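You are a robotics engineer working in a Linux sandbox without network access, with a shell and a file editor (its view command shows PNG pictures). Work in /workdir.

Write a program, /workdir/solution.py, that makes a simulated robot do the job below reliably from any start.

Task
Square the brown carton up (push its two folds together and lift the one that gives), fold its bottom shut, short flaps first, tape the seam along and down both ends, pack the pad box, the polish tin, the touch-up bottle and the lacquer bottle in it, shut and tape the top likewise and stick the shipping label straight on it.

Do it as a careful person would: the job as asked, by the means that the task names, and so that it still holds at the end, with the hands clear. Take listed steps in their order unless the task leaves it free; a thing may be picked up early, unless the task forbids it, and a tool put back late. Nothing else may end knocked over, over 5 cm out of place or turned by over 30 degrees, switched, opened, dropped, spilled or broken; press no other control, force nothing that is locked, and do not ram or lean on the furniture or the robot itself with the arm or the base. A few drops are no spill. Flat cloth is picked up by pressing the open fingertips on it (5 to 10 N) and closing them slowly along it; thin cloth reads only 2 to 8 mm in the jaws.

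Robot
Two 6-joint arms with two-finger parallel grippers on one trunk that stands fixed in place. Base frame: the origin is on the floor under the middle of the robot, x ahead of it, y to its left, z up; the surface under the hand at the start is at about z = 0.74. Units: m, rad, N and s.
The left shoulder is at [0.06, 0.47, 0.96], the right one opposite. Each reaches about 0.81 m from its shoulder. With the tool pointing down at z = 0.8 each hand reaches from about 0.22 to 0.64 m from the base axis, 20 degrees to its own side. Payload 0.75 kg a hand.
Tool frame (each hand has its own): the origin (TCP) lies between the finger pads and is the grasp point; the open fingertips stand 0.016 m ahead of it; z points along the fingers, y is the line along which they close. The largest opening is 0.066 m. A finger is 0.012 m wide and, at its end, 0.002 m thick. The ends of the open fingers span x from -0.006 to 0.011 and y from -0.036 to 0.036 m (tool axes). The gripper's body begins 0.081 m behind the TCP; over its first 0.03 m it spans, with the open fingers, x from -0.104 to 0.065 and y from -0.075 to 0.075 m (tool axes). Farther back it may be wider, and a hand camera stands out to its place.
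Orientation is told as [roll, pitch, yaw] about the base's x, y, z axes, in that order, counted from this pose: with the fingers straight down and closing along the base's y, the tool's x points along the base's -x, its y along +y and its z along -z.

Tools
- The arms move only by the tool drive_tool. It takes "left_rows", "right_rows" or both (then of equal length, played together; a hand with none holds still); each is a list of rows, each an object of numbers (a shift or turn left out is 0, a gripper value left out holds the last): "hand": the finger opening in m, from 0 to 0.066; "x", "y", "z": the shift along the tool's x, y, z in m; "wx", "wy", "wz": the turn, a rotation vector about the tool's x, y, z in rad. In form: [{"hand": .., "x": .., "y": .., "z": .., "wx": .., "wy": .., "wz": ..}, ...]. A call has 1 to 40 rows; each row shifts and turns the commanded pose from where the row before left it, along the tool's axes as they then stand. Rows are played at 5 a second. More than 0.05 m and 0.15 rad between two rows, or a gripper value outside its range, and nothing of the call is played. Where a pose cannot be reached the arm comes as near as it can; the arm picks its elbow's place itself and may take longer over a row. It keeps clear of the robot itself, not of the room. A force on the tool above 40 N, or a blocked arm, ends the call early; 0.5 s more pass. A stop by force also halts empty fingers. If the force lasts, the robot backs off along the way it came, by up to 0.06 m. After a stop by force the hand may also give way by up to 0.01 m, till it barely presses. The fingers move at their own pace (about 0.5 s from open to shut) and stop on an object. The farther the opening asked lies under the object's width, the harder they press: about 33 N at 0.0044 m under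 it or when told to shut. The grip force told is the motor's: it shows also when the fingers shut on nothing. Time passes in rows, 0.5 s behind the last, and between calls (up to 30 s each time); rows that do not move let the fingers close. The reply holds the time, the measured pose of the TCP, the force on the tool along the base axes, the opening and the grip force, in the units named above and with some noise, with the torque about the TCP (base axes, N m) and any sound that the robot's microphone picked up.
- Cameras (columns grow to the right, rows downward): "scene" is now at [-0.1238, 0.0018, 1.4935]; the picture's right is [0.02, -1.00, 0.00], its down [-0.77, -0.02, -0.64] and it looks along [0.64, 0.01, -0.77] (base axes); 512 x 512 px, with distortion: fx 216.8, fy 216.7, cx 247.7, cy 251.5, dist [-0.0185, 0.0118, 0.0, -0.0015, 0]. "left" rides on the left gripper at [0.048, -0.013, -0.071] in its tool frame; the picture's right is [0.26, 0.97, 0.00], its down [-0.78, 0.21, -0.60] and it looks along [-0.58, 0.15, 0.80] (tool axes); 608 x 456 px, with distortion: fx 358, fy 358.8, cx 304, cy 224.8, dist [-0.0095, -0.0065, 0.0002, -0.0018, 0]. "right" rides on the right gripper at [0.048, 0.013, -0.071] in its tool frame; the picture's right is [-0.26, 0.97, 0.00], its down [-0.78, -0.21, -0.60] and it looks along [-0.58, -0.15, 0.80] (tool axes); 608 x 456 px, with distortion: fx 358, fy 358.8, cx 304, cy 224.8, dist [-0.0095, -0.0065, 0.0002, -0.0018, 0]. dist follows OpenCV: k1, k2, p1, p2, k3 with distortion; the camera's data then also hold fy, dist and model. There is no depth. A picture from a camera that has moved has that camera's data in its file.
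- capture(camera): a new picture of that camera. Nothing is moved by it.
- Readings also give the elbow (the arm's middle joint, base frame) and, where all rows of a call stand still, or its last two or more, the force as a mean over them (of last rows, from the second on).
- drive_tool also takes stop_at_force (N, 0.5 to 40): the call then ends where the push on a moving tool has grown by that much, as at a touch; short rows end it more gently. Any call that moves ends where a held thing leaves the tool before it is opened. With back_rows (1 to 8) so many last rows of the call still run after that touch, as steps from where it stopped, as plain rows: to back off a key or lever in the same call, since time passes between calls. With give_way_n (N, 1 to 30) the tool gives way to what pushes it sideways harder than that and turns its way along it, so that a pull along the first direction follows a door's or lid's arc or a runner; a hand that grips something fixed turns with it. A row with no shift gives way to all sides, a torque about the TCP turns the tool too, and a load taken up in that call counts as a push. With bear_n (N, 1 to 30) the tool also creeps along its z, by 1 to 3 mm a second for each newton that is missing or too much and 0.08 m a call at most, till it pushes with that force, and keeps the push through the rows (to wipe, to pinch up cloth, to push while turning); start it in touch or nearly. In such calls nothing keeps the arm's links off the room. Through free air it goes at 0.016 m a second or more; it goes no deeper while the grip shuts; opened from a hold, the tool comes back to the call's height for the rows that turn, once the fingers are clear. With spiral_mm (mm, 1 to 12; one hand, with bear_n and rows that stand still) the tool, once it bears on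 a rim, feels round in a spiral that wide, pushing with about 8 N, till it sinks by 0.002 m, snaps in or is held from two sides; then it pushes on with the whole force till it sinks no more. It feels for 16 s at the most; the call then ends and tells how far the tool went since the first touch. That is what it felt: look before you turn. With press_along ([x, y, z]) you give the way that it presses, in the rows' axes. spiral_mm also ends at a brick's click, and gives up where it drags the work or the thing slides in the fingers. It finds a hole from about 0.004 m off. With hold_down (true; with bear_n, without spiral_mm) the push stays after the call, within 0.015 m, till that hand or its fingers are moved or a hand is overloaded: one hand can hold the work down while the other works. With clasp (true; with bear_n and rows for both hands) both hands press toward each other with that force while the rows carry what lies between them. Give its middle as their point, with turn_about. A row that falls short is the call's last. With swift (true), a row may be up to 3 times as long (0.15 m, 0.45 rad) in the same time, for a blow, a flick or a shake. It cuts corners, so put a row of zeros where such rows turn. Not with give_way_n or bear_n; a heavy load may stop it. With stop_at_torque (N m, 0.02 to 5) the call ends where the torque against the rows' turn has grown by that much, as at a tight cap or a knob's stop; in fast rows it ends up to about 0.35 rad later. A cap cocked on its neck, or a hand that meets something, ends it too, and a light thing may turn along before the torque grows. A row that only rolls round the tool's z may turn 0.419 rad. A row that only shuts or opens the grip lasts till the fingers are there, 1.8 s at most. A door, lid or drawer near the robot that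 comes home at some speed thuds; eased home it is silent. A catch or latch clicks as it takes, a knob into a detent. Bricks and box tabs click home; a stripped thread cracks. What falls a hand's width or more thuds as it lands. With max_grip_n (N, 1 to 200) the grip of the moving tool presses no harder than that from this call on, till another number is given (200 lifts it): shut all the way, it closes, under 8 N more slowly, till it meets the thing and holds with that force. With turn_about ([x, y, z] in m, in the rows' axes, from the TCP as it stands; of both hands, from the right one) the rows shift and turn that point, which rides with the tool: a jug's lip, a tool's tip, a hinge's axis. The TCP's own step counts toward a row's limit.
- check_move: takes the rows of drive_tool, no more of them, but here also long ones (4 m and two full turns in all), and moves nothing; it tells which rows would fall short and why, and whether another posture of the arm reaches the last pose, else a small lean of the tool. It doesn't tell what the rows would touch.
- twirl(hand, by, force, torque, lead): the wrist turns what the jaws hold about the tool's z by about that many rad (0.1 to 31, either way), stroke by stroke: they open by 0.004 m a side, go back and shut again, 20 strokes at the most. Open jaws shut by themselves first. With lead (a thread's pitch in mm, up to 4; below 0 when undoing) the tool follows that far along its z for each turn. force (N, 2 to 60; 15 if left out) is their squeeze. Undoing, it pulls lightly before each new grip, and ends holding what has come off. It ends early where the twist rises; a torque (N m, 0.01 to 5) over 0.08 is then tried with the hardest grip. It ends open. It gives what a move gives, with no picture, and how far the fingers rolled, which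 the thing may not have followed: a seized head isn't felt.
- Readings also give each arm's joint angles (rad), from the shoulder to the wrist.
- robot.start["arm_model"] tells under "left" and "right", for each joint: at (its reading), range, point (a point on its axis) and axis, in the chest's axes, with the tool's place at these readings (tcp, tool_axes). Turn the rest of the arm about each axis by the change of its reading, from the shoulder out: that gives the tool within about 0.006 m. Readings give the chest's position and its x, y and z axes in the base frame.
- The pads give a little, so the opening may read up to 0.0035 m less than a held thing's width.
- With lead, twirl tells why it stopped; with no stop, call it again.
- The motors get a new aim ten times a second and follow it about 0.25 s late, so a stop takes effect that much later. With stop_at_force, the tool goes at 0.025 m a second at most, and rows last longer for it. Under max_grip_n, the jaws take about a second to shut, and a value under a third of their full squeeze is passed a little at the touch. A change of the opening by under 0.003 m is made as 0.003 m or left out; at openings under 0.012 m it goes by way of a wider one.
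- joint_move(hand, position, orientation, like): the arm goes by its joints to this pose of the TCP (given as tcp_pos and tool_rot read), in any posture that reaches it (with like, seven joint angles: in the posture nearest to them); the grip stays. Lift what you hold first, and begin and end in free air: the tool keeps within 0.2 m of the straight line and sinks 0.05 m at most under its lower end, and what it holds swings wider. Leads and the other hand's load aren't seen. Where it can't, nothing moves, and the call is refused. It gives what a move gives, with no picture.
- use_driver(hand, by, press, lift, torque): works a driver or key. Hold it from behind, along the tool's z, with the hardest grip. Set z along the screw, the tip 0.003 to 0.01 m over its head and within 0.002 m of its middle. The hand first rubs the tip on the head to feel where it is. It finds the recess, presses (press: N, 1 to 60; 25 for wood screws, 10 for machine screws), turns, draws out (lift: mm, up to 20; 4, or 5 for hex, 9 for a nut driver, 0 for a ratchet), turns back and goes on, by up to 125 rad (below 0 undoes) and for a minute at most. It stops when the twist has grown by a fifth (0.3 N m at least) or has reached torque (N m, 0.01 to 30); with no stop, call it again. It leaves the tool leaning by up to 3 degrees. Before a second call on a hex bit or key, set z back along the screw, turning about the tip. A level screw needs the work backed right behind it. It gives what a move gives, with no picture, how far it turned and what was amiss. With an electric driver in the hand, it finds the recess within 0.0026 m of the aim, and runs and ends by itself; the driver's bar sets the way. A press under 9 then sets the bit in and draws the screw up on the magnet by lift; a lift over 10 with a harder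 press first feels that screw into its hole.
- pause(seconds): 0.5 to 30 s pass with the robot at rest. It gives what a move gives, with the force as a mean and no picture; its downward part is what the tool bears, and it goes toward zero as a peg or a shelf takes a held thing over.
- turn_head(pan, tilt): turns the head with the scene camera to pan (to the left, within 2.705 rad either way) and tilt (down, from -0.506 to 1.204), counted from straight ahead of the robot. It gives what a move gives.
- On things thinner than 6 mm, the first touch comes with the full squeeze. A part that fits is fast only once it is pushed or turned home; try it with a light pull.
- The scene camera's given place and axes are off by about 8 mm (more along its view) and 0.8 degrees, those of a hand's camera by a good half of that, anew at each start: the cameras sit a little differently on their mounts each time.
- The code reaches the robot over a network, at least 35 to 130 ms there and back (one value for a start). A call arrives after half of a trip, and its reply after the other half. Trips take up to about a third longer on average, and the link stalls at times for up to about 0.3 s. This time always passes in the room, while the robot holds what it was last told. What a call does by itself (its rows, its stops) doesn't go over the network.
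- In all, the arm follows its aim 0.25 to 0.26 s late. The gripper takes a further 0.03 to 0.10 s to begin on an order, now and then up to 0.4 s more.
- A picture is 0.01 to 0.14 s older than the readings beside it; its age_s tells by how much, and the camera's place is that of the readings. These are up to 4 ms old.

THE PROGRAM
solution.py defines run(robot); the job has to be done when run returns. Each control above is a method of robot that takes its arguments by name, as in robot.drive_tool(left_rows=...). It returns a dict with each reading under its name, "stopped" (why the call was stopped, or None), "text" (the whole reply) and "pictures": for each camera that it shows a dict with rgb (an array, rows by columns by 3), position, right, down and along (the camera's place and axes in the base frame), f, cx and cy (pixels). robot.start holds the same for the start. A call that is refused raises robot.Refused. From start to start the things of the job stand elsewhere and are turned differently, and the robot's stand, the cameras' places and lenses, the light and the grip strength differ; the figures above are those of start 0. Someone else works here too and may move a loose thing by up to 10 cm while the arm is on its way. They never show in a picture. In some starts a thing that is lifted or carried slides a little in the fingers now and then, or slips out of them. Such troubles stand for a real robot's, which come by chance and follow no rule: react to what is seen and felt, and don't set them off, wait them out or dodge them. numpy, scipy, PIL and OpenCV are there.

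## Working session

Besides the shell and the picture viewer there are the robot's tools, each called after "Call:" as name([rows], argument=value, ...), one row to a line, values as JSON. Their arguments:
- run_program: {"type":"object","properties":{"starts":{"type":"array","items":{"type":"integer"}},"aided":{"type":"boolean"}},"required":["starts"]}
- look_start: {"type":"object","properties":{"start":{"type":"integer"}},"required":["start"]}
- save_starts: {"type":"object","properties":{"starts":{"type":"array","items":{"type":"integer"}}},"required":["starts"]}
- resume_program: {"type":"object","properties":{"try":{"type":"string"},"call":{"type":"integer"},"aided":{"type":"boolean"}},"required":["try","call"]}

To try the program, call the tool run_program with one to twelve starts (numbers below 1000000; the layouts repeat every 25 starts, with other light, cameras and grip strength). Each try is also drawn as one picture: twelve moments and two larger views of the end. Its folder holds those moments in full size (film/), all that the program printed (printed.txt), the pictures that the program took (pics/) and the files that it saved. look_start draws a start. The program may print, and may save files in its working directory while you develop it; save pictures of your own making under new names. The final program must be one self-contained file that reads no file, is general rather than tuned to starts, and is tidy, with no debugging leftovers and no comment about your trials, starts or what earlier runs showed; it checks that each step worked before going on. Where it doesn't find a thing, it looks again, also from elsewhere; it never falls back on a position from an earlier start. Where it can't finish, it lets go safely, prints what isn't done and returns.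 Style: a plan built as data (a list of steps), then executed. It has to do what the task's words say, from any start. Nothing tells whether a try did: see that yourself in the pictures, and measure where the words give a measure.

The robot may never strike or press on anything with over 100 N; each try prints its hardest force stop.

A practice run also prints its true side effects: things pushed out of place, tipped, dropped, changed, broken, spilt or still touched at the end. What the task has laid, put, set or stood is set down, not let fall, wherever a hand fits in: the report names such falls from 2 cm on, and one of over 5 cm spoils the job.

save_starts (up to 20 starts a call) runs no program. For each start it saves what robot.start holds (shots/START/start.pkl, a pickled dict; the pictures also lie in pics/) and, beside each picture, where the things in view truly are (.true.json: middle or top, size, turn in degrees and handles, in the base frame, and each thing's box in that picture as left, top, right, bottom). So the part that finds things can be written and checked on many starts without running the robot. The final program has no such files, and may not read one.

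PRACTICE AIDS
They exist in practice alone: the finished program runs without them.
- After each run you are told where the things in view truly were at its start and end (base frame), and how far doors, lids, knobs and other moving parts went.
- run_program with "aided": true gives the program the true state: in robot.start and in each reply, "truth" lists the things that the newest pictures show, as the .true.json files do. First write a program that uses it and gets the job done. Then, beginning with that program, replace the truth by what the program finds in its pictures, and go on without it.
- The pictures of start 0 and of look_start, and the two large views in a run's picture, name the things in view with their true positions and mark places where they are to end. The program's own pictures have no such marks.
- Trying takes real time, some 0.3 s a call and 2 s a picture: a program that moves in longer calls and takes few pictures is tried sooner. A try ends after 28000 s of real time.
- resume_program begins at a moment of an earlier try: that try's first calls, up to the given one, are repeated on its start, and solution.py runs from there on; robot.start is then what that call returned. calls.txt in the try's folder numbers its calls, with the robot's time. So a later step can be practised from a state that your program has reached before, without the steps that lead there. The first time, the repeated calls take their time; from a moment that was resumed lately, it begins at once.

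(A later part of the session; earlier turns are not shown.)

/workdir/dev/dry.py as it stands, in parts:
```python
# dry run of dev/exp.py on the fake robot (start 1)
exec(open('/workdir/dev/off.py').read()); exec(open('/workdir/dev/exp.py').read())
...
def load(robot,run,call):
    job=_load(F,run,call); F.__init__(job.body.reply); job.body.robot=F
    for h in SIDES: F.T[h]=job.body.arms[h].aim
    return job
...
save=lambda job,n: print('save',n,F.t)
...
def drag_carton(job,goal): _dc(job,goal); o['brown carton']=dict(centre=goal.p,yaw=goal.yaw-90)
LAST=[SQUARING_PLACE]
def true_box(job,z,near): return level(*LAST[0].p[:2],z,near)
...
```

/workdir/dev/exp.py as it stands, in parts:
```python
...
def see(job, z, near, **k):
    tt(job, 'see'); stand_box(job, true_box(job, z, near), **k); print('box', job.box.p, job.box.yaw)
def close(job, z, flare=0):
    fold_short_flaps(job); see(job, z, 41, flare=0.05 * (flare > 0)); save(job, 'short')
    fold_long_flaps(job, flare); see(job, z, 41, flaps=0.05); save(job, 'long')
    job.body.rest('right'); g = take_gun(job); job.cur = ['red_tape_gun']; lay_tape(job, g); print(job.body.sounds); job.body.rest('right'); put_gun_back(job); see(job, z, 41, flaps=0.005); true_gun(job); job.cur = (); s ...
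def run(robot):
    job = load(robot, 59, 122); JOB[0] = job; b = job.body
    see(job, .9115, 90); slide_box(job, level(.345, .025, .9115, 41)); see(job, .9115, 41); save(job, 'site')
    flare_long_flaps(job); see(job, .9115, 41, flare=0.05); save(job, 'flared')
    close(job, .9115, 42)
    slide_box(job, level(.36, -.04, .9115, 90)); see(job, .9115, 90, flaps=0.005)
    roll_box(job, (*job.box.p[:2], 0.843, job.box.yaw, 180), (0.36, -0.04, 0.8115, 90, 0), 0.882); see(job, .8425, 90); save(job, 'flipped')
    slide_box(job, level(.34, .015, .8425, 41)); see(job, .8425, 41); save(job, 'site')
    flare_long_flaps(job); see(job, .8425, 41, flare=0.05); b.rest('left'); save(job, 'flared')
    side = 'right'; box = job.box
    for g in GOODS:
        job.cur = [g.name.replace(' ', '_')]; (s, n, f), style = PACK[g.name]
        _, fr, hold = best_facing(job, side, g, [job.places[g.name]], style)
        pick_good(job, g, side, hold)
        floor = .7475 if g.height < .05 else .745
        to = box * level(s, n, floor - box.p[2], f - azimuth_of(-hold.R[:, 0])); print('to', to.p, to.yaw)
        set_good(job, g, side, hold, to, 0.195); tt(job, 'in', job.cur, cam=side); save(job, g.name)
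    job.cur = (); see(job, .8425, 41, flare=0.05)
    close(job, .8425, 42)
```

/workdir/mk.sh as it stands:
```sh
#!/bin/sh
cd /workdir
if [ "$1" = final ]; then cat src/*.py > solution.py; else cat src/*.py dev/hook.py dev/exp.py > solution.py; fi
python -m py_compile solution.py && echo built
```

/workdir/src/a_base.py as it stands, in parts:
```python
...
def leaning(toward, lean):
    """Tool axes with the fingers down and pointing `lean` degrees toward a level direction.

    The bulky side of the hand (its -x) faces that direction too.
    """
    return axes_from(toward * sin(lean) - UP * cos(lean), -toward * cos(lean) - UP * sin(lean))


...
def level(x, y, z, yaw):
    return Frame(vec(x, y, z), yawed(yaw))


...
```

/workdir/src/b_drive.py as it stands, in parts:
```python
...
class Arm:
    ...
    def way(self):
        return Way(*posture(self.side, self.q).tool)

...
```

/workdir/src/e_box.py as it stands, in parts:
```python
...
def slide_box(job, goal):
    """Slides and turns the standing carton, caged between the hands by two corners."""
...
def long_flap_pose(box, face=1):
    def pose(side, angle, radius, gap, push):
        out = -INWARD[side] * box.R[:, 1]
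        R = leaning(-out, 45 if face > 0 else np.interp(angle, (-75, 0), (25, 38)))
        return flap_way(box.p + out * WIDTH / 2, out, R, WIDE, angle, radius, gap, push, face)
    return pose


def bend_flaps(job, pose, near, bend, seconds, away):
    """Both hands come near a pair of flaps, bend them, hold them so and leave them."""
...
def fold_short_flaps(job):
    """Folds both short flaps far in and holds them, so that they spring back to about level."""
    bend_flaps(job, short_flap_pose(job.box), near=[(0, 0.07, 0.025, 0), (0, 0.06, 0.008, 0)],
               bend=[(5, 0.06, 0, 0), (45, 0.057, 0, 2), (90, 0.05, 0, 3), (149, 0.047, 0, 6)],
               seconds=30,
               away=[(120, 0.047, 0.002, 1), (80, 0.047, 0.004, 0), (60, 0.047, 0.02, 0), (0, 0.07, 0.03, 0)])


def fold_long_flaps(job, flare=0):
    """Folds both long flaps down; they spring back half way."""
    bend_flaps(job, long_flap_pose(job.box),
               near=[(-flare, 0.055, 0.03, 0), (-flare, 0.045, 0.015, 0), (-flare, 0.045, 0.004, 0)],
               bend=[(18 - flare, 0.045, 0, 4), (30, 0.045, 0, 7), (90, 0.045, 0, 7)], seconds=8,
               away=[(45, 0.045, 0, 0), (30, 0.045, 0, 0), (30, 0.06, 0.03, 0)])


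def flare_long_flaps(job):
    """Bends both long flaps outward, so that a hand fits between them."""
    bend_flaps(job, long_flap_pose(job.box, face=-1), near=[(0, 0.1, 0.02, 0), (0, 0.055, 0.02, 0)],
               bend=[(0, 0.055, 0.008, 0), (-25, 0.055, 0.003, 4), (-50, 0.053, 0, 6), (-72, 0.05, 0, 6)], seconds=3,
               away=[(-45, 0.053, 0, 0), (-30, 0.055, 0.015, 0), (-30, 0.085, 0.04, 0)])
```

View /workdir/runs/064_start1/film.png

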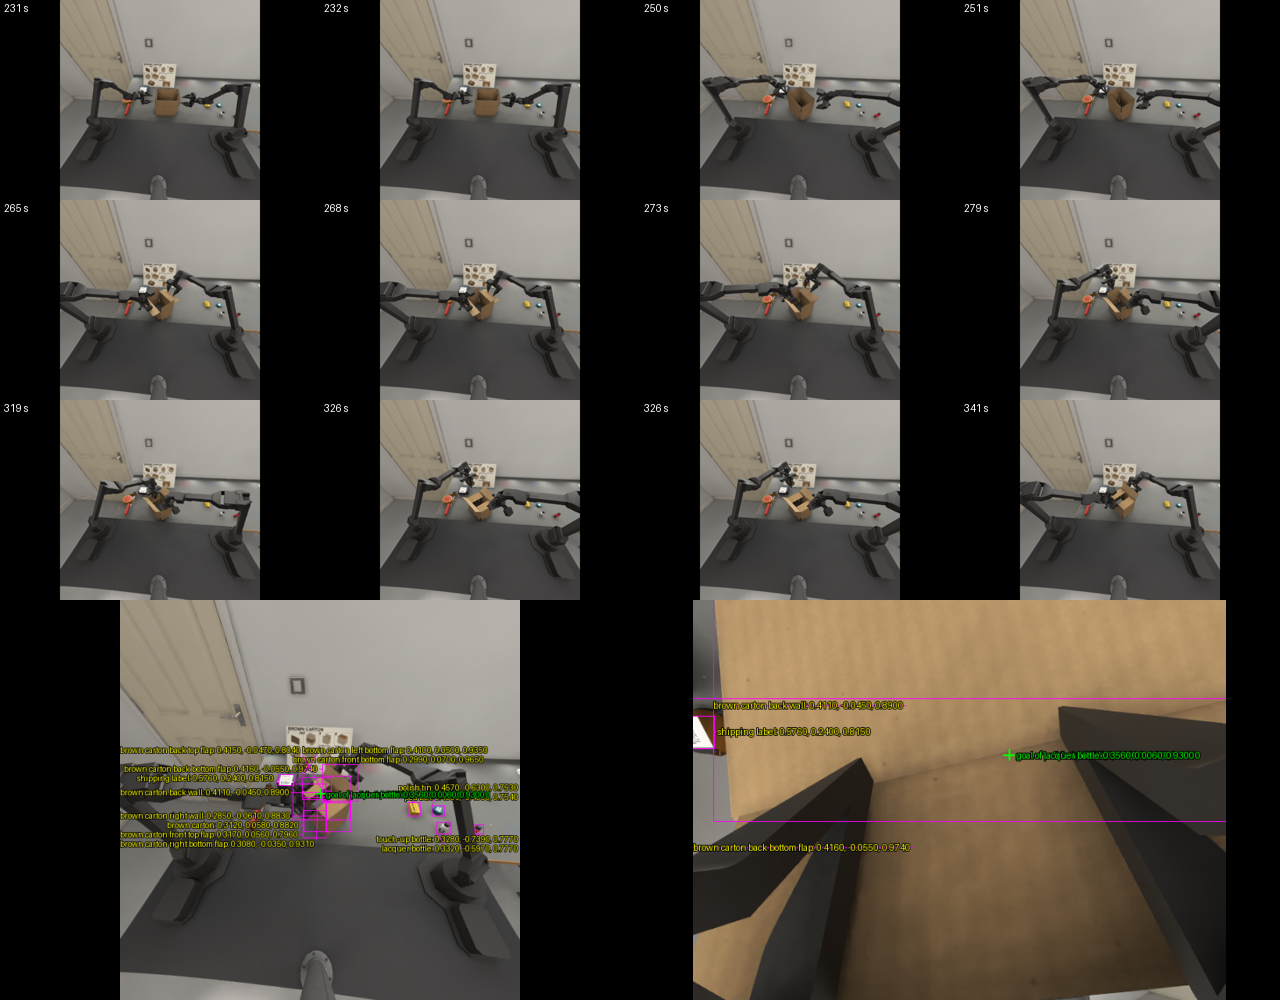

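```bash
cd /workdir
python - <<'E'
import re
s=open('src/e_box.py').read()
s=s.replace("R = leaning(-out, 45 if face > 0 else np.interp(angle, (-75, 0), (25, 38)))",
"R = leaning(-out, np.interp(angle, (-50, 0, 25), (8, 20, 45)) if face > 0 else np.interp(angle, (-75, 0), (25, 38)))")
s=s.replace('''def fold_long_flaps(job, flare=0):
    """Folds both long flaps down; they spring back half way."""
    bend_flaps(job, long_flap_pose(job.box),
               near=[(-flare, 0.055, 0.03, 0), (-flare, 0.045, 0.015, 0), (-flare, 0.045, 0.004, 0)],
               bend=[(18 - flare, 0.045, 0, 4), (30, 0.045, 0, 7), (90, 0.045, 0, 7)], seconds=8,
''','''def fold_long_flaps(job):
    """Folds both long flaps down; they spring back half way.

    While they lean outward, upright fingers push their edges: a push on their faces would lift the carton.
    """
    bend_flaps(job, long_flap_pose(job.box), near=[(-45, 0.095, 0.02, 0), (-60, 0.075, 0.01, 0)],
               bend=[(-35, 0.045, 0, 2), (0, 0.043, 0, 5), (30, 0.045, 0, 7), (90, 0.045, 0, 7)], seconds=8,
''')
open('src/e_box.py','w').write(s)
s=open('dev/exp.py').read()
s=s.replace('''def close(job, z, flare=0):
    fold_short_flaps(job); see(job, z, 41, flare=0.05 * (flare > 0)); save(job, 'short')
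    fold_long_flaps(job, flare);''','''def close(job, z, short=True):
    if short: fold_short_flaps(job); see(job, z, 41, flare=0.05); save(job, 'short')
    fold_long_flaps(job);''')
s=s.replace('''load(robot, 59, 122)''','load(robot, 64, 151)')
s=s.replace('''    see(job, .9115, 90); slide_box(job, level(.345, .025, .9115, 41)); see(job, .9115, 41); save(job, 'site')
    flare_long_flaps(job); see(job, .9115, 41, flare=0.05); save(job, 'flared')
    close(job, .9115, 42)
''','''    close(job, .9115, False)
''').replace("close(job, .8425, 42)","close(job, .8425)")
open('dev/exp.py','w').write(s)
E
sed -i 's/^LAST=\[SQUARING_PLACE\]/LAST=[level(.3425,.023,0,0)]/' dev/dry.py; python dev/dry.py -v 2>&1 | cut -c1-200 | head -120
```

```text
  10 bend_flaps -60,0.075,0.01,0  [ 1.09  0.07  1.87 -0.04  1.07  0.27] [ 0.74  0.7   0.87  0.14  1.56 -1.56] gap 0.094
  22 bend_flaps 90,0.045,0,7  [ 1.09  0.17  2.01 -0.77  0.26  0.94] [ 0.73  0.75  1.05  0.8   1.41 -1.73] gap 0.042
  30 bend_flaps wait  [ 1.09  0.17  2.01 -0.77  0.26  0.94] [ 0.73  0.75  1.05  0.8   1.41 -1.73] gap 0.042
  34 bend_flaps 30,0.06,0.03,0  [ 1.13 -0.06  2.08 -0.53  0.41  0.7 ] [ 0.65  0.71  0.9   0.78  1.6  -1.66] gap 0.132
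  34 see [ 1.13 -0.06  2.08 -0.53  0.41  0.7 ] [ 0.65  0.71  0.9   0.78  1.6  -1.66] gap 0.132
box [0.3425 0.023  0.9115] 41.0
save long 34.4
  51 take_gun wait  [ 0.38  0.31  2.35 -0.22  0.33 -2.52] [ 0.21 -0.38  1.95  0.    1.57  0.21] gap 0.678
  57 take_gun wait  [ 0.38 -0.12  2.19 -0.09  0.92 -2.67] [ 0.21 -0.38  1.95  0.    1.57  0.21] gap 0.634
  68 lay_tape -0.13,-0.055,92,0,0  [ 1.42  0.43  1.13 -0.42  1.04  0.66] [ 0.21 -0.38  1.95  0.    1.57  0.21] gap 0.225
  78 lay_tape 0.06,0,0,20  [ 1.42  0.43  1.13 -0.42  1.04  0.66] [ 0.95  0.69  1.04  0.28  0.95 -0.58] gap 0.031
  85 lay_tape -0.08,0.012,92,1,-8  [ 1.32  0.36  1.03 -0.33  1.18  0.49] [ 0.95  0.69  1.04  0.28  0.95 -0.58] gap 0.022
  90 lay_tape -0.03,-0.16,0.05,0  [ 1.32  0.36  1.03 -0.33  1.18  0.49] [ 0.63  0.28  1.55  0.44  0.97 -0.97] gap 0.089
 103 lay_tape 0.088,0.012,38,1,-8  [ 0.28  0.46  1.23  1.08  1.34 -0.45] [ 0.63  0.28  1.55  0.44  0.97 -0.97] gap 0.140
 108 lay_tape -0.05,0,0,15  [ 0.28  0.46  1.23  1.08  1.34 -0.45] [ 1.    0.32  1.66  0.32  0.7  -0.6 ] gap 0.081
 114 lay_tape 0.115,-0.058,35,-5,-2  [ 0.21  0.61  1.26  1.15  1.33 -0.62] [ 1.    0.32  1.66  0.32  0.7  -0.6 ] gap 0.122
 118 lay_tape 0.115,-0.055,58,-5,0  [ 0.41  0.33  1.41  0.82  1.07 -0.54] [ 1.    0.32  1.66  0.32  0.7  -0.6 ] gap 0.088
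 121 lay_tape 0.135,0.03,58,0,0  [ 0.37  0.36  1.08  0.75  1.31 -0.34] [ 1.    0.32  1.66  0.32  0.7  -0.6 ] gap 0.084
 126 lay_tape -0.03,-0.16,0.05,0  [ 0.37  0.36  1.08  0.75  1.31 -0.34] [ 0.63  0.28  1.55  0.44  0.97 -0.97] gap 0.138
[]
 145 see [ 0.38  0.05  2.3  -0.12  0.63 -2.63] [ 0.21 -0.38  1.95  0.    1.57  0.21] gap 0.653
box [0.3425 0.023  0.9115] 41.0
save taped 145.20000000000002
 157 slide_box 0.36,-0.04,0.911,95,0.03,0.05  [ 1.25  0.07  2.05 -0.6   0.56  0.99] [ 0.45  0.77  0.93  0.56  1.7  -1.99] gap 0.241
 157 see [ 1.25  0.07  2.05 -0.6   0.56  0.99] [ 0.45  0.77  0.93  0.56  1.7  -1.99] gap 0.241
box [ 0.36   -0.04    0.9115] 90.0
 168 roll_box 0.36,-0.04,0.882,90,180,0,5  [0.57 0.59 2.07 2.03 1.19 0.44] [0.36 0.53 2.21 1.85 1.3  0.38] gap 0.208
 176 roll_box 0.36,-0.04,0.882,90,0,0,5  [ 0.57  0.58  2.07  2.02  1.19 -2.7 ] [ 0.36  0.53  2.21  1.85  1.3  -2.75] gap 0.208
 181 roll_box 0.36,-0.04,0.842,90,0,0.035,0  [ 0.48  0.68  2.11  1.98  1.28 -2.82] [ 0.25  0.65  2.22  1.78  1.37 -2.88] gap 0.278
 181 see [ 0.48  0.68  2.11  1.98  1.28 -2.82] [ 0.25  0.65  2.22  1.78  1.37 -2.88] gap 0.278
box [ 0.36   -0.04    0.8425] 90.0
save flipped 181.20000000000002
 201 slide_box 0.34,0.015,0.843,36,0.03,0.05  [ 0.51  0.36  1.9   0.82  0.83 -1.78] [ 0.79  0.15  2.24  1.    0.41 -1.48] gap 0.241
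 201 see [ 0.51  0.36  1.9   0.82  0.83 -1.78] [ 0.79  0.15  2.24  1.    0.41 -1.48] gap 0.241
box [0.34   0.015  0.8425] 41.0
save site 201.4
 207 bend_flaps 0,0.055,0.02,0  [ 1.1   0.19  2.   -0.47  0.33  0.64] [ 0.73  0.71  1.14  0.68  1.35 -1.73] gap 0.047
 215 bend_flaps -72,0.05,0,6  [ 1.12  0.14  2.13 -0.26  0.46  0.48] [ 0.67  0.72  1.15  0.46  1.32 -1.75] gap 0.125
 218 bend_flaps wait  [ 1.12  0.14  2.13 -0.26  0.46  0.48] [ 0.67  0.72  1.15  0.46  1.32 -1.75] gap 0.125
 222 bend_flaps -30,0.085,0.04,0  [ 1.11  0.07  1.96 -0.26  0.56  0.43] [ 0.7   0.66  1.04  0.58  1.47 -1.65] gap 0.075
 222 see [ 1.11  0.07  1.96 -0.26  0.56  0.43] [ 0.7   0.66  1.04  0.58  1.47 -1.65] gap 0.075
box [0.34   0.015  0.8425] 41.0
save flared 225.4
 238 pick_good wait  [ 0.21 -0.38  1.95 -0.    1.57  0.21] [-0.07  0.39  2.2   0.    0.3  -0.01] gap 0.779
held 0.0 [ 0.0011 -0.0014  0.0004]
to [0.3687 0.0399 0.7475] 41.0
 259 in [ 0.21 -0.38  1.95 -0.    1.57  0.21] [ 1.07  0.64  0.93 -0.09  1.33  0.36] gap 0.266
save pad box 259.5
 273 pick_good wait  [ 0.21 -0.38  1.95 -0.    1.57  0.21] [-0.38  0.63  1.68 -0.    0.92 -0.01] gap 0.821
held 0.0 [ 0.0006 -0.0023 -0.0002]
to [ 0.3128 -0.0086  0.7475] 26.0
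 297 in [ 0.21 -0.38  1.95 -0.    1.57  0.21] [1.06 0.73 0.75 0.03 1.74 0.35] gap 0.277
save polish tin 297.79999999999995
 311 pick_good wait  [ 0.21 -0.38  1.95 -0.    1.57  0.21] [-0.78  0.28  2.19 -0.04  0.41  0.09] gap 0.835
held 0.0 [-0.0006 -0.0024  0.0004]
to [0.3088 0.0448 0.745 ] 86.0
 337 in [ 0.21 -0.38  1.95 -0.    1.57  0.21] [ 1.03  0.78  0.57  0.25  1.67 -1.22] gap 0.230
save touch-up bottle 337.6999999999999
 350 pick_good wait  [ 0.21 -0.38  1.95 -0.    1.57  0.21] [-0.44  0.17  2.36  0.    0.53 -0.  ] gap 0.809
held 0.0 [ 0.0003 -0.0024  0.0001]
to [ 0.3652 -0.0201  0.745 ] 116.00000000000004
 372 in [ 0.21 -0.38  1.95 -0.    1.57  0.21] [ 1.01  0.75  0.6  -0.09  1.78  1.84] gap 0.304
save lacquer bottle 372.79999999999984
 372 see [ 0.21 -0.38  1.95 -0.    1.57  0.21] [ 1.01  0.75  0.6  -0.09  1.78  1.84] gap 0.304
box [0.34   0.015  0.8425] 41.0
 383 bend_flaps 0,0.06,0.008,0  [0.66 0.71 1.02 0.34 1.49 1.33] [ 1.21  0.2   1.85 -0.23  0.79 -2.51] gap 0.162
 393 bend_flaps 149,0.047,0,6  [0.8  0.77 1.21 0.23 1.18 1.43] [ 1.13  0.55  1.63 -0.12  0.78 -2.65] gap 0.037
 423 bend_flaps wait  [0.8  0.77 1.21 0.23 1.18 1.43] [ 1.13  0.55  1.63 -0.12  0.78 -2.65] gap 0.037
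 430 bend_flaps 0,0.07,0.03,0  [0.62 0.72 0.96 0.34 1.55 1.31] [ 1.24  0.13  1.92 -0.24  0.8  -2.48] gap 0.206
 430 see [0.62 0.72 0.96 0.34 1.55 1.31] [ 1.24  0.13  1.92 -0.24  0.8  -2.48] gap 0.206
box [0.34   0.015  0.8425] 41.0
save short 430.1999999999999
 436 bend_flaps -60,0.075,0.01,0  [ 1.1   0.19  1.97 -0.04  0.86  0.27] [ 0.73  0.7   1.12  0.14  1.33 -1.59] gap 0.094
 450 bend_flaps 90,0.045,0,7  [ 1.1   0.34  2.05 -1.69  0.17  1.87] [ 0.73  0.8   1.2   0.83  1.27 -1.87] gap 0.042
 458 bend_flaps wait  [ 1.1   0.34  2.05 -1.69  0.17  1.87] [ 0.73  0.8   1.2   0.83  1.27 -1.87] gap 0.042
 461 bend_flaps 30,0.06,0.03,0  [ 1.13  0.08  2.17 -1.01  0.23  1.2 ] [ 0.64  0.72  1.13  0.79  1.43 -1.82] gap 0.132
 461 see [ 1.13  0.08  2.17 -1.01  0.23  1.2 ] [ 0.64  0.72  1.13  0.79  1.43 -1.82] gap 0.132
box [0.34   0.015  0.8425] 41.0
save long 461.9999999999999
 481 take_gun wait  [ 0.38  0.31  2.35 -0.22  0.33 -2.52] [ 0.21 -0.38  1.95  0.    1.57  0.21] gap 0.678
 486 take_gun wait  [ 0.38 -0.12  2.19 -0.09  0.92 -2.67] [ 0.21 -0.38  1.95  0.    1.57  0.21] gap 0.634
 497 lay_tape -0.13,-0.055,92,0,0  [ 1.42  0.49  1.28 -0.48  0.87  0.78] [ 0.21 -0.38  1.95  0.    1.57  0.21] gap 0.220
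 506 lay_tape 0.06,0,0,20  [ 1.42  0.49  1.28 -0.48  0.87  0.78] [ 0.94  0.73  1.2   0.34  0.76 -0.66] gap 0.019
 513 lay_tape -0.08,0.012,92,1,-8  [ 1.33  0.36  1.25 -0.38  0.97  0.59] [ 0.94  0.73  1.2   0.34  0.76 -0.66] gap 0.022
 519 lay_tape -0.03,-0.16,0.05,0  [ 1.33  0.36  1.25 -0.38  0.97  0.59] [ 0.62  0.34  1.7   0.53  0.79 -1.12] gap 0.089
 532 lay_tape 0.088,0.012,38,1,-8  [ 0.3   0.51  1.37  1.13  1.23 -0.63] [ 0.62  0.34  1.7   0.53  0.79 -1.12] gap 0.140
 537 lay_tape -0.05,0,0,15  [ 0.3   0.51  1.37  1.13  1.23 -0.63] [ 1.    0.41  1.78  0.43  0.5  -0.75] gap 0.081
 543 lay_tape 0.115,-0.058,35,-5,-2  [ 0.23  0.7   1.34  1.2   1.25 -0.78] [ 1.    0.41  1.78  0.43  0.5  -0.75] gap 0.122
 546 lay_tape 0.115,-0.055,58,-5,0  [ 0.43  0.4   1.54  0.92  0.92 -0.71] [ 1.    0.41  1.78  0.43  0.5  -0.75] gap 0.088
 550 lay_tape 0.135,0.03,58,0,0  [ 0.39  0.36  1.31  0.8   1.13 -0.5 ] [ 1.    0.41  1.78  0.43  0.5  -0.75] gap 0.084
 554 lay_tape -0.03,-0.16,0.05,0  [ 0.39  0.36  1.31  0.8   1.13 -0.5 ] [ 0.62  0.34  1.7   0.53  0.79 -1.12] gap 0.138
[]
 576 see [ 0.38  0.05  2.3  -0.12  0.63 -2.63] [ 0.21 -0.38  1.95  0.    1.57  0.21] gap 0.653
box [0.34   0.015  0.8425] 41.0
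save taped 576.7999999999997
576.7999999999997
```

```bash
cd /workdir && ./mk.sh
```

```text
built
```

Call:
resume_program(try="064_start1", call=151, aided=true)

```text
start 1: the program ran to its end; ended at 936 s after 232 calls; force stops 0; side effects: none; picture: runs/065_start1/film.png
truly, at the start (base frame, m): brown carton middle [0.363, 0.145, 0.742], turned -90.0 degrees; pad box middle [0.604, 0.056, 0.754], turned 46.0 degrees; brown carton inside top [0.318, 0.145, 0.813], turned -90.0 degrees; polish tin middle [0.437, -0.235, 0.753], turned 12.0 degrees; touch-up bottle middle [0.598, -0.302, 0.777], turned -30.0 degrees; lacquer bottle middle [0.612, -0.198, 0.777], turned -174.0 degrees; shipping label middle [0.576, 0.24, 0.815], turned -90.0 degrees; brown carton back wall middle [0.363, 0.005, 0.751], turned to 178.0 degrees (shut 90.0, open 0.0); brown carton back bottom flap middle [0.277, 0.005, 0.751], turned to 0.0 degrees (shut 90.0, open 0.0); brown carton left bottom flap middle [0.28, 0.175, 0.748], turned to 0.0 degrees (shut 90.0, open 0.0); brown carton back top flap middle [0.449, 0.005, 0.751], turned to 0.0 degrees (shut 90.0, open 0.0); brown carton left wall middle [0.363, 0.175, 0.748], turned to 2.0 degrees (shut 90.0, open 0.0); brown carton front bottom flap middle [0.277, 0.145, 0.742], turned to 0.0 degrees (shut 90.0, open 0.0); brown carton left top flap middle [0.445, 0.175, 0.748], turned to 0.0 degrees (shut 90.0, open 0.0); brown carton front top flap middle [0.449, 0.145, 0.742], turned to 0.0 degrees (shut 90.0, open 0.0); red tape gun middle [0.406, 0.384, 0.769], turned 2.0 degrees
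truly, at the end (base frame, m): brown carton middle [0.503, -0.176, 0.793], turned 178.0 degrees; pad box middle [0.552, -0.102, 0.761], turned -3.0 degrees; shipping label middle [0.576, 0.24, 0.815], turned -90.0 degrees; red tape gun middle [0.401, 0.378, 0.769], turned 3.0 degrees; label feeder middle [0.614, 0.24, 0.777], turned -90.0 degrees; brown carton front top flap middle [0.504, -0.148, 0.865], turned to 53.2 degrees (shut 90.0, open 0.0); brown carton right top flap middle [0.436, -0.101, 0.84], turned to 89.9 degrees (shut 90.0, open 0.0); brown carton back wall middle [0.501, -0.033, 0.792], turned to 92.7 degrees (shut 90.0, open 0.0); brown carton right wall middle [0.4, -0.102, 0.793], turned to 87.3 degrees (shut 90.0, open 0.0); brown carton back top flap middle [0.5, -0.061, 0.865], turned to 52.6 degrees (shut 90.0, open 0.0)
truly, parts that move: brown carton back wall turns from 90 (shut) to 0 (open) degrees: 178 at the start, 91.7 to 178 on the way, 92.7 at the end; brown carton back bottom flap turns from 90 (shut) to 0 (open) degrees: 0 at the start, -84.4 to 90.3 on the way, 89.7 at the end; brown carton left bottom flap turns from 90 (shut) to 0 (open) degrees: 0 at the start, 0 to 148 on the way, 89.7 at the end; brown carton back top flap turns from 90 (shut) to 0 (open) degrees: 0 at the start, -82.8 to 90.3 on the way, 52.6 at the end; brown carton left wall turns from 90 (shut) to 0 (open) degrees: 2 at the start, 2 to 88.3 on the way, 87.3 at the end; brown carton front bottom flap turns from 90 (shut) to 0 (open) degrees: 0 at the start, -82.9 to 90.4 on the way, 89.7 at the end; brown carton left top flap turns from 90 (shut) to 0 (open) degrees: 0 at the start, 0 to 148 on the way, 89.3 at the end; brown carton front top flap turns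 from 90 (shut) to 0 (open) degrees: 0 at the start, -88.2 to 90.3 on the way, 53.2 at the end
=52 lb=89 lt=89 lw=87 rb=89 rt=90 rw=87 c [0.388, -0.045, 0.793] y-137 t90 | miss [-1  0 -4] [-2 -2  2]
  T#353 lay_tape -0.13,-0.055,92,0,0 rrrrrrrrs fb=89 ft=52 kb=89 kt=52 lb=89 lt=89 lw=87 rb=89 rt=90 rw=87 c [0.388, -0.045, 0.793] y-137 t90 red_tape_gun [0.199, -0.118, 0.93] y89 t87 | miss [ 5  0 -1] [-2 -2  2]
  T#358 lay_tape 0.06,0,0,20 rrrrrrrrs fb=89 ft=90 kb=89 kt=90 lb=89 lt=90 lw=87 rb=89 rt=90 rw=87 c [0.388, -0.045, 0.793] y-137 t90 red_tape_gun [0.19, -0.118, 0.935] y93 t87 | miss [-3  0  4] [-2 -1  1]
  T#360 lay_tape -0.08,0.012,92,1,-8 rrrrrrrrs fb=89 ft=90 kb=89 kt=90 lb=89 lt=90 lw=87 rb=89 rt=90 rw=87 c [0.388, -0.045, 0.793] y-137 t90 red_tape_gun [0.206, -0.089, 0.992] y142 t86 | miss [-22  -5  -7] [-1 -1  1]
  T#362 lay_tape -0.03,-0.16,0.05,0 rrrrrrrrs fb=89 ft=43 kb=89 kt=53 lb=89 lt=89 lw=87 rb=89 rt=90 rw=87 c [0.4, -0.147, 0.793] y-169 t90 red_tape_gun [0.221, -0.083, 0.991] y121 t86 | miss [-8  1 -8] [2 0 3]
  T#365 lay_tape 0.088,0.012,38,1,-8 rrrrrrrrs fb=89 ft=43 kb=89 kt=52 lb=89 lt=89 lw=87 rb=89 rt=89 rw=87 c [0.436, -0.142, 0.793] y170 t90 red_tape_gun [0.449, 0.129, 0.972] y-142 t89 | miss [ -5   2 -11] [ 0 -1  4]
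  T#367 lay_tape -0.05,0,0,15 rrrrrrrrs fb=89 ft=59 kb=89 kt=54 lb=89 lt=89 lw=87 rb=89 rt=89 rw=87 c [0.435, -0.147, 0.792] y172 t90 red_tape_gun [0.45, 0.128, 0.972] y-142 t89 | miss [ -5   2 -10] [-3 -3 -6]
  T#369 lay_tape 0.115,-0.058,35,-5,-2 rrrrrrrrs fb=89 ft=61 kb=89 kt=55 lb=89 lt=89 lw=87 rb=89 rt=89 rw=87 c [0.435, -0.147, 0.792] y172 t90 red_tape_gun [0.455, 0.125, 0.913] y-144 t87 | miss [-23 -23   0] [-4 -4 -7]
  T#371 lay_tape 0.115,-0.055,58,-5,0 rrrrrrrrs fb=89 ft=61 kb=89 kt=55 lb=89 lt=89 lw=87 rb=89 rt=89 rw=87 c [0.435, -0.148, 0.792] y173 t90 red_tape_gun [0.411, 0.089, 0.941] y-146 t86 | miss [-25 -21  -1] [-4 -4 -8]
  T#373 lay_tape 0.135,0.03,58,0,0 rrrrrrrrs fb=89 ft=62 kb=89 kt=55 lb=89 lt=89 lw=87 rb=89 rt=89 rw=87 c [0.435, -0.148, 0.792] y173 t90 red_tape_gun [0.447, 0.119, 1.022] y-143 t87 | miss [-5 -4 -2] [-5 -4 -9]
  T#375 lay_tape -0.03,-0.16,0.05,0 rrrrrrrrs fb=89 ft=53 kb=89 kt=52 lb=89 lt=89 lw=87 rb=89 rt=89 rw=87 c [0.503, -0.176, 0.793] y178 t90 red_tape_gun [0.448, 0.119, 1.026] y-143 t88 | miss [-5 -4  2] [ 1 -2  2]
['rip', 'rip', 'rip', 'rip', 'rip', 'rip', 'rip', 'rip', 'rip', 'rip', 'rip', 'snap']
  T#383 see ft=53 kt=52 rt=89 rw=87 c [0.503, -0.176, 0.793] y178 t90 | miss [-1  1  2] [-2 -2 -2]
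box [ 0.5055 -0.1045  0.8425] -2.0
== saved at call 383 t=936 taped
```

```bash
cd /workdir; cat runs/065_start1/printed.txt | sed 's/rrrrrrrr//' | cut -c1-230
```

```text
  T#155 bend_flaps -60,0.075,0.01,0  fb=-46 kb=-47 kt=1 lb=95 lw=87 rb=95 rw=87 in [0.345, 0.025, 0.906] y-138 c [0.296, 0.079, 0.861] y-138 t90 | miss [-2  0  0] [ 3 -1 -4]
  T#160 bend_flaps 90,0.045,0,7  fb=90 ft=-1 kb=90 kt=5 lb=90 lw=87 rb=90 rw=87 in [0.34, 0.03, 0.906] y-137 c [0.291, 0.082, 0.861] y-137 t90 | miss [2 1 0] [ 1 -4  2]
  T#162 bend_flaps wait  fb=90 ft=-2 kb=90 kt=6 lb=90 lw=87 rb=90 rw=87 in [0.341, 0.029, 0.906] y-137 c [0.292, 0.082, 0.861] y-137 t90 | miss [ 2  1 -1] [-2  1  2]
  T#164 bend_flaps 30,0.06,0.03,0  fb=52 kb=52 kt=2 lb=89 lw=87 rb=89 rw=87 c [0.289, 0.085, 0.861] y-137 t90 | miss [2 2 0] [-1 -1 -2]
  T#165 see fb=52 kb=52 kt=2 lb=89 lw=87 rb=89 rw=87 c [0.289, 0.085, 0.861] y-137 t90 | miss [2 2 0] [-1 -1 -2]
box [0.336  0.03   0.9115] 43.0
== saved at call 165 t=362 long
  T#174 take_gun wait  fb=52 kb=52 kt=2 lb=89 lw=87 c [0.289, 0.085, 0.861] y-137 t90 | miss [-1  1 -2] [ 1 -2  1]
  T#177 take_gun wait  fb=52 kb=52 lb=89 lw=87 rb=89 c [0.289, 0.085, 0.861] y-137 t90 | miss [-3  2 -5] [ 1 -2  1]
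  T#182 lay_tape -0.13,-0.055,92,0,0  fb=52 kb=52 kt=2 lb=89 lw=87 rb=89 rw=87 c [0.289, 0.085, 0.861] y-137 t90 red_tape_gun [0.193, -0.094, 0.995] y85 t88 | miss [-2  0 -4] [ 1 -2  1]
  T#187 lay_tape 0.06,0,0,20  fb=90 kb=90 lb=90 lw=87 rb=90 rw=87 c [0.289, 0.085, 0.861] y-137 t90 red_tape_gun [0.195, -0.094, 1.0] y87 t88 | miss [1 1 1] [-2 -3  1]
   > 188 heard: rip, rip
  T#189 lay_tape -0.08,0.012,92,1,-8 rr fb=90 kb=90 lb=90 lw=87 rb=90 rw=87 in [0.338, 0.032, 0.906] y-137 c [0.289, 0.085, 0.861] y-137 t90 red_tape_gun [0.229, -0.06, 1.066] y109 t87 | miss [-5  0  0] [-1 -3  1]
  T#191 lay_tape -0.03,-0.16,0.05,0 rr fb=90 kb=90 lb=89 lw=87 rb=89 rw=87 in [0.338, 0.033, 0.906] y-137 c [0.289, 0.085, 0.861] y-137 t90 red_tape_gun [0.23, -0.058, 1.067] y106 t87 | miss [0 2 1] [ 2 -4  3]
   > 192 heard: rip, rip, rip, rip
   > 193 heard: rip, rip, rip
  T#194 lay_tape 0.088,0.012,38,1,-8 r fb=89 kb=89 lb=89 lw=87 rb=89 rw=87 in [0.338, 0.033, 0.906] y-137 c [0.289, 0.085, 0.861] y-137 t90 red_tape_gun [0.458, 0.15, 1.055] y-139 t90 | miss [3 4 2] [ 0 -4  4]
  T#196 lay_tape -0.05,0,0,15 r fb=89 kb=89 lb=89 lw=87 rb=89 rw=87 in [0.338, 0.033, 0.906] y-137 c [0.288, 0.085, 0.861] y-137 t90 red_tape_gun [0.457, 0.151, 1.055] y-139 t90 | miss [3 4 2] [ 0 -1  2]
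   > 197 heard: rip, rip
  T#198 lay_tape 0.115,-0.058,35,-5,-2 r fb=89 kb=89 lb=89 lw=87 rb=89 rw=87 in [0.338, 0.033, 0.906] y-137 c [0.288, 0.085, 0.861] y-137 t90 red_tape_gun [0.476, 0.168, 0.982] y-140 t91 | miss [-3 -2  6] [ 0 -1  2]
   > 199 heard: snap
  T#200 lay_tape 0.115,-0.055,58,-5,0 s fb=89 kb=89 lb=89 lw=87 rb=89 rw=87 in [0.338, 0.033, 0.906] y-137 c [0.288, 0.085, 0.861] y-137 t90 red_tape_gun [0.439, 0.132, 1.011] y-141 t89 | miss [ 0 -1  7] [ 0 -1  2]
  T#202 lay_tape 0.135,0.03,58,0,0 s fb=89 kb=89 lb=89 lw=87 rb=89 rw=87 in [0.338, 0.033, 0.906] y-137 c [0.288, 0.085, 0.861] y-137 t90 red_tape_gun [0.454, 0.149, 1.096] y-141 t89 | miss [0 2 8] [ 0 -1  2]
  T#204 lay_tape -0.03,-0.16,0.05,0 s fb=89 kb=89 lb=89 lw=87 rb=89 rw=87 in [0.338, 0.033, 0.906] y-137 c [0.289, 0.085, 0.861] y-137 t90 red_tape_gun [0.454, 0.149, 1.097] y-140 t89 | miss [-1  2  9] [ 2 -4  0]
['rip', 'rip', 'rip', 'rip', 'rip', 'rip', 'rip', 'rip', 'rip', 'rip', 'rip', 'snap']
  T#212 see fb=89 ft=1 kb=89 lb=89 lw=87 in [0.338, 0.033, 0.906] y-137 c [0.289, 0.085, 0.861] y-137 t90 | miss [-4  0  0] [ 0 -2  1]
box [0.3378 0.0327 0.9115] 43.0
== saved at call 212 t=481 taped
  T#215 slide_box 0.36,-0.04,0.911,95,0.03,0.05 s fb=89 kb=89 lb=89 lw=87 rb=89 rw=87 in [0.349, -0.037, 0.906] y-91 c [0.278, -0.036, 0.861] y-91 t90 | miss [-3  1  1] [ 1 -3  0]
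  T#216 see fb=89 kb=89 lb=89 lw=87 rb=89 rw=87 in [0.349, -0.037, 0.906] y-91 c [0.278, -0.036, 0.861] y-91 t90 | miss [-3  1  1] [ 1 -3  0]
box [ 0.3495 -0.0405  0.9115] 89.0
  T#219 roll_box 0.349,-0.0405,0.882,89,180,0,5 s fb=89 kb=89 lb=89 lw=87 rb=89 rw=87 in [0.35, -0.038, 0.944] y-89 c [0.278, -0.04, 0.899] y-89 t90 | miss [-4  0 -1] [ 5 -4  0]
  T#221 roll_box 0.36,-0.04,0.882,90,0,0,5 s fb=89 kb=89 lb=89 lw=87 rb=89 rw=87 c [0.43, -0.037, 0.866] y-91 t91 | miss [4 3 1] [-2  0  0]
  T#223 roll_box 0.36,-0.04,0.842,90,0,0.035,0 s fb=89 kb=89 lb=89 lw=87 rb=89 rw=87 c [0.43, -0.037, 0.792] y-91 t90 | miss [-1 -1  1] [ 2 -2  1]
  T#224 see fb=89 kb=89 lb=89 lw=87 rb=89 rw=87 c [0.43, -0.037, 0.792] y-91 t90 | miss [-1 -1  1] [ 2 -2  1]
box [ 0.358  -0.04    0.8425] 89.0
== saved at call 224 t=518 flipped
  T#228 slide_box 0.34,0.015,0.843,36,0.03,0.05 s fb=89 kb=89 lb=89 lw=87 rb=89 rw=87 c [0.386, -0.042, 0.792] y-138 t90 | miss [-3  0  1] [ 2 -2  1]
  T#229 see fb=89 kb=89 lb=89 lw=87 rb=89 rw=87 c [0.386, -0.042, 0.792] y-138 t90 | miss [-3  0  1] [ 2 -2  1]
box [0.3355 0.0095 0.8425] 42.0
== saved at call 229 t=539 site
  T#232 bend_flaps 0,0.055,0.02,0 s fb=89 kb=89 lb=89 lw=87 rw=87 c [0.386, -0.042, 0.793] y-138 t90 | miss [-2 -2  5] [1 0 6]
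  T#236 bend_flaps -72,0.05,0,6 s fb=89 ft=-87 kb=89 kt=-82 lw=87 rw=87 in [0.337, 0.013, 0.748] y-138 c [0.386, -0.04, 0.793] y-138 t90 | miss [-1  5 -7] [ 6 -8 -8]
  T#238 bend_flaps wait s fb=89 ft=-88 kb=89 kt=-82 lw=87 rw=87 in [0.337, 0.013, 0.748] y-138 c [0.386, -0.04, 0.793] y-138 t90 | miss [-1  5 -8] [ 6 -8 -8]
  T#240 bend_flaps -30,0.085,0.04,0 s fb=89 ft=-49 kb=89 kt=-46 lw=87 rw=87 in [0.337, 0.013, 0.748] y-138 c [0.385, -0.04, 0.793] y-138 t90 | miss [ 0  2 -7] [ 3 -5 -6]
  T#241 see fb=89 ft=-49 kb=89 kt=-46 lw=87 rw=87 in [0.337, 0.013, 0.748] y-138 c [0.385, -0.04, 0.793] y-138 t90 | miss [ 0  2 -7] [ 3 -5 -6]
box [0.335  0.011  0.8425] 42.0
== saved at call 242 t=565 flared
  T#250 pick_good wait s ft=-49 kt=-46 in [0.337, 0.013, 0.748] y-138 c [0.385, -0.04, 0.793] y-138 t90 pad_box [0.46, -0.497, 0.754] y-5 t0 | miss [-5  0  4] [-2  2 -1]
held 0.0408 [-0.0021  0.0018 -0.0009]
to [0.3632 0.0364 0.7475] 42.0
  T#259 in ft=-49 kb=89 kt=-46 lb=89 lw=87 rw=87 in [0.337, 0.013, 0.748] y-138 c [0.386, -0.04, 0.793] y-138 t90 pad_box [0.367, 0.045, 0.762] y41 t1 | miss [-5  0  5] [-2  1  3]
== saved at call 259 t=602 pad box
  T#266 pick_good wait s kt=-46 in [0.337, 0.013, 0.748] y-138 c [0.386, -0.04, 0.793] y-138 t90 polish_tin [0.457, -0.63, 0.753] y-36 t0 | miss [-5  0  5] [-1  0  0]
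held 0.0509 [-0.0011 -0.     -0.0001]
to [ 0.3082 -0.0131  0.7475] 27.0
  T#275 in ft=-49 kb=89 kt=-46 lw=87 rb=89 rw=87 in [0.337, 0.013, 0.748] y-138 c [0.385, -0.04, 0.793] y-138 t90 polish_tin [0.313, -0.006, 0.76] y29 t9 | miss [-5  0  5] [-1 -2  3]
== saved at call 275 t=639 polish tin
  T#283 pick_good wait s kt=-46 in [0.337, 0.013, 0.748] y-138 c [0.385, -0.04, 0.793] y-138 t90 touch-up_bottle [0.327, -0.74, 0.777] y-93 t0 | miss [-5  0  5] [-1  0 -2]
held 0.0283 [-0.0009  0.0002 -0.0024]
to [0.3033 0.0403 0.745 ] 87.00000000000001
  T#293 in ft=-49 kb=89 kt=-46 lw=87 rb=89 rw=87 in [0.337, 0.013, 0.748] y-138 c [0.385, -0.04, 0.793] y-138 t90 touch-up_bottle [0.297, 0.045, 0.78] y87 t0 | miss [-5  0  5] [-2 -1 -4]
== saved at call 293 t=682 touch-up bottle
  T#301 pick_good wait s kt=-46 in [0.337, 0.013, 0.748] y-138 c [0.385, -0.04, 0.793] y-138 t90 lacquer_bottle [0.333, -0.595, 0.777] y140 t0 | miss [-5  0  5] [ 2  1 -2]
held 0.0286 [ 0.0022  0.0006 -0.0016]
to [ 0.3608 -0.0236  0.745 ] 117.00000000000003
  T#310 in fb=89 ft=-49 kt=-46 lw=87 rb=89 rw=87 in [0.337, 0.013, 0.748] y-138 c [0.385, -0.04, 0.793] y-138 t90 lacquer_bottle [0.362, -0.024, 0.781] y117 t1 | miss [-5  0  5] [ 1 -1 -1]
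== saved at call 310 t=721 lacquer bottle
  T#311 see fb=89 ft=-49 kt=-46 lw=87 rb=89 rw=87 in [0.337, 0.013, 0.748] y-138 c [0.385, -0.04, 0.793] y-138 t90 | miss [-5  0  5] [ 1 -1 -1]
box [0.335  0.0115 0.8425] 42.0
  T#315 bend_flaps 0,0.06,0.008,0 s ft=-49 kt=-46 lb=89 lw=87 rb=89 rw=87 in [0.337, 0.013, 0.748] y-138 c [0.385, -0.04, 0.793] y-138 t90 | miss [-3 -2 -2] [ 3 -3 -1]
  T#319 bend_flaps 149,0.047,0,6 s fb=89 ft=-49 kb=89 kt=-46 lb=89 lt=148 lw=87 rb=89 rt=145 rw=87 c [0.386, -0.04, 0.793] y-138 t90 | miss [ 5  3 -3] [-3  1  1]
  T#321 bend_flaps wait s fb=89 kb=89 lb=89 lt=148 lw=87 rb=89 rt=148 rw=87 in [0.337, 0.013, 0.748] y-138 c [0.386, -0.039, 0.793] y-138 t90 | miss [ 5  3 -3] [-5  0 -1]
  T#323 bend_flaps 0,0.07,0.03,0 s fb=89 ft=-49 kb=89 kt=-46 lb=89 lt=89 lw=87 rb=89 rt=90 rw=87 c [0.386, -0.039, 0.793] y-138 t90 | miss [ 0  2 -1] [0 0 0]
  T#324 see fb=89 ft=-49 kb=89 kt=-46 lb=89 lt=89 lw=87 rb=89 rt=90 rw=87 c [0.386, -0.039, 0.793] y-138 t90 | miss [ 0  2 -1] [0 0 0]
box [0.335  0.012  0.8425] 42.0
== saved at call 324 t=780 short
  T#327 bend_flaps -60,0.075,0.01,0 s fb=89 ft=-49 kb=89 kt=-46 lb=89 lt=89 lw=87 rb=89 rt=90 rw=87 c [0.386, -0.039, 0.793] y-138 t90 | miss [-2 -1  2] [ 2 -1  3]
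  T#331 bend_flaps 90,0.045,0,7 s fb=89 ft=90 kb=89 kt=90 lb=89 lt=90 lw=87 rb=89 rt=90 rw=87 c [0.388, -0.045, 0.793] y-137 t90 | miss [0 3 0] [ 5 -6  2]
  T#333 bend_flaps wait s fb=89 ft=90 kb=89 kt=90 lb=89 lt=90 lw=87 rb=89 rt=90 rw=87 c [0.389, -0.045, 0.792] y-137 t90 | miss [0 3 0] [ 5 -6  2]
  T#335 bend_flaps 30,0.06,0.03,0 s fb=89 ft=52 kb=89 kt=52 lb=89 lt=89 lw=87 rb=89 rt=90 rw=87 c [0.388, -0.045, 0.793] y-137 t90 | miss [-1  2  0] [ 1 -1  1]
  T#336 see fb=89 ft=52 kb=89 kt=52 lb=89 lt=89 lw=87 rb=89 rt=90 rw=87 c [0.388, -0.045, 0.793] y-137 t90 | miss [-1  2  0] [ 1 -1  1]
box [0.3365 0.0055 0.8425] 43.0
== saved at call 336 t=812 long
  T#345 take_gun wait s fb=89 ft=52 kb=89 kt=52 lb=89 lt=89 lw=87 rb=89 rt=90 rw=87 c [0.388, -0.045, 0.793] y-137 t90 | miss [-1  2 -3] [-1 -2  2]
  T#348 take_gun wait s fb=89 ft=52 kb=89 kt=52 lb=89 lt=89 lw=87 rb=89 rt=90 rw=87 c [0.388, -0.045, 0.793] y-137 t90 | miss [-1  0 -4] [-2 -2  2]
  T#353 lay_tape -0.13,-0.055,92,0,0 s fb=89 ft=52 kb=89 kt=52 lb=89 lt=89 lw=87 rb=89 rt=90 rw=87 c [0.388, -0.045, 0.793] y-137 t90 red_tape_gun [0.199, -0.118, 0.93] y89 t87 | miss [ 5  0 -1] [-2 -2  2]
  T#358 lay_tape 0.06,0,0,20 s fb=89 ft=90 kb=89 kt=90 lb=89 lt=90 lw=87 rb=89 rt=90 rw=87 c [0.388, -0.045, 0.793] y-137 t90 red_tape_gun [0.19, -0.118, 0.935] y93 t87 | miss [-3  0  4] [-2 -1  1]
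  T#360 lay_tape -0.08,0.012,92,1,-8 s fb=89 ft=90 kb=89 kt=90 lb=89 lt=90 lw=87 rb=89 rt=90 rw=87 c [0.388, -0.045, 0.793] y-137 t90 red_tape_gun [0.206, -0.089, 0.992] y142 t86 | miss [-22  -5  -7] [-1 -1  1]
  T#362 lay_tape -0.03,-0.16,0.05,0 s fb=89 ft=43 kb=89 kt=53 lb=89 lt=89 lw=87 rb=89 rt=90 rw=87 c [0.4, -0.147, 0.793] y-169 t90 red_tape_gun [0.221, -0.083, 0.991] y121 t86 | miss [-8  1 -8] [2 0 3]
  T#365 lay_tape 0.088,0.012,38,1,-8 s fb=89 ft=43 kb=89 kt=52 lb=89 lt=89 lw=87 rb=89 rt=89 rw=87 c [0.436, -0.142, 0.793] y170 t90 red_tape_gun [0.449, 0.129, 0.972] y-142 t89 | miss [ -5   2 -11] [ 0 -1  4]
  T#367 lay_tape -0.05,0,0,15 s fb=89 ft=59 kb=89 kt=54 lb=89 lt=89 lw=87 rb=89 rt=89 rw=87 c [0.435, -0.147, 0.792] y172 t90 red_tape_gun [0.45, 0.128, 0.972] y-142 t89 | miss [ -5   2 -10] [-3 -3 -6]
  T#369 lay_tape 0.115,-0.058,35,-5,-2 s fb=89 ft=61 kb=89 kt=55 lb=89 lt=89 lw=87 rb=89 rt=89 rw=87 c [0.435, -0.147, 0.792] y172 t90 red_tape_gun [0.455, 0.125, 0.913] y-144 t87 | miss [-23 -23   0] [-4 -4 -7]
  T#371 lay_tape 0.115,-0.055,58,-5,0 s fb=89 ft=61 kb=89 kt=55 lb=89 lt=89 lw=87 rb=89 rt=89 rw=87 c [0.435, -0.148, 0.792] y173 t90 red_tape_gun [0.411, 0.089, 0.941] y-146 t86 | miss [-25 -21  -1] [-4 -4 -8]
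  T#373 lay_tape 0.135,0.03,58,0,0 s fb=89 ft=62 kb=89 kt=55 lb=89 lt=89 lw=87 rb=89 rt=89 rw=87 c [0.435, -0.148, 0.792] y173 t90 red_tape_gun [0.447, 0.119, 1.022] y-143 t87 | miss [-5 -4 -2] [-5 -4 -9]
  T#375 lay_tape -0.03,-0.16,0.05,0 s fb=89 ft=53 kb=89 kt=52 lb=89 lt=89 lw=87 rb=89 rt=89 rw=87 c [0.503, -0.176, 0.793] y178 t90 red_tape_gun [0.448, 0.119, 1.026] y-143 t88 | miss [-5 -4  2] [ 1 -2  2]
['rip', 'rip', 'rip', 'rip', 'rip', 'rip', 'rip', 'rip', 'rip', 'rip', 'rip', 'snap']
  T#383 see ft=53 kt=52 rt=89 rw=87 c [0.503, -0.176, 0.793] y178 t90 | miss [-1  1  2] [-2 -2 -2]
box [ 0.5055 -0.1045  0.8425] -2.0
== saved at call 383 t=936 taped
```

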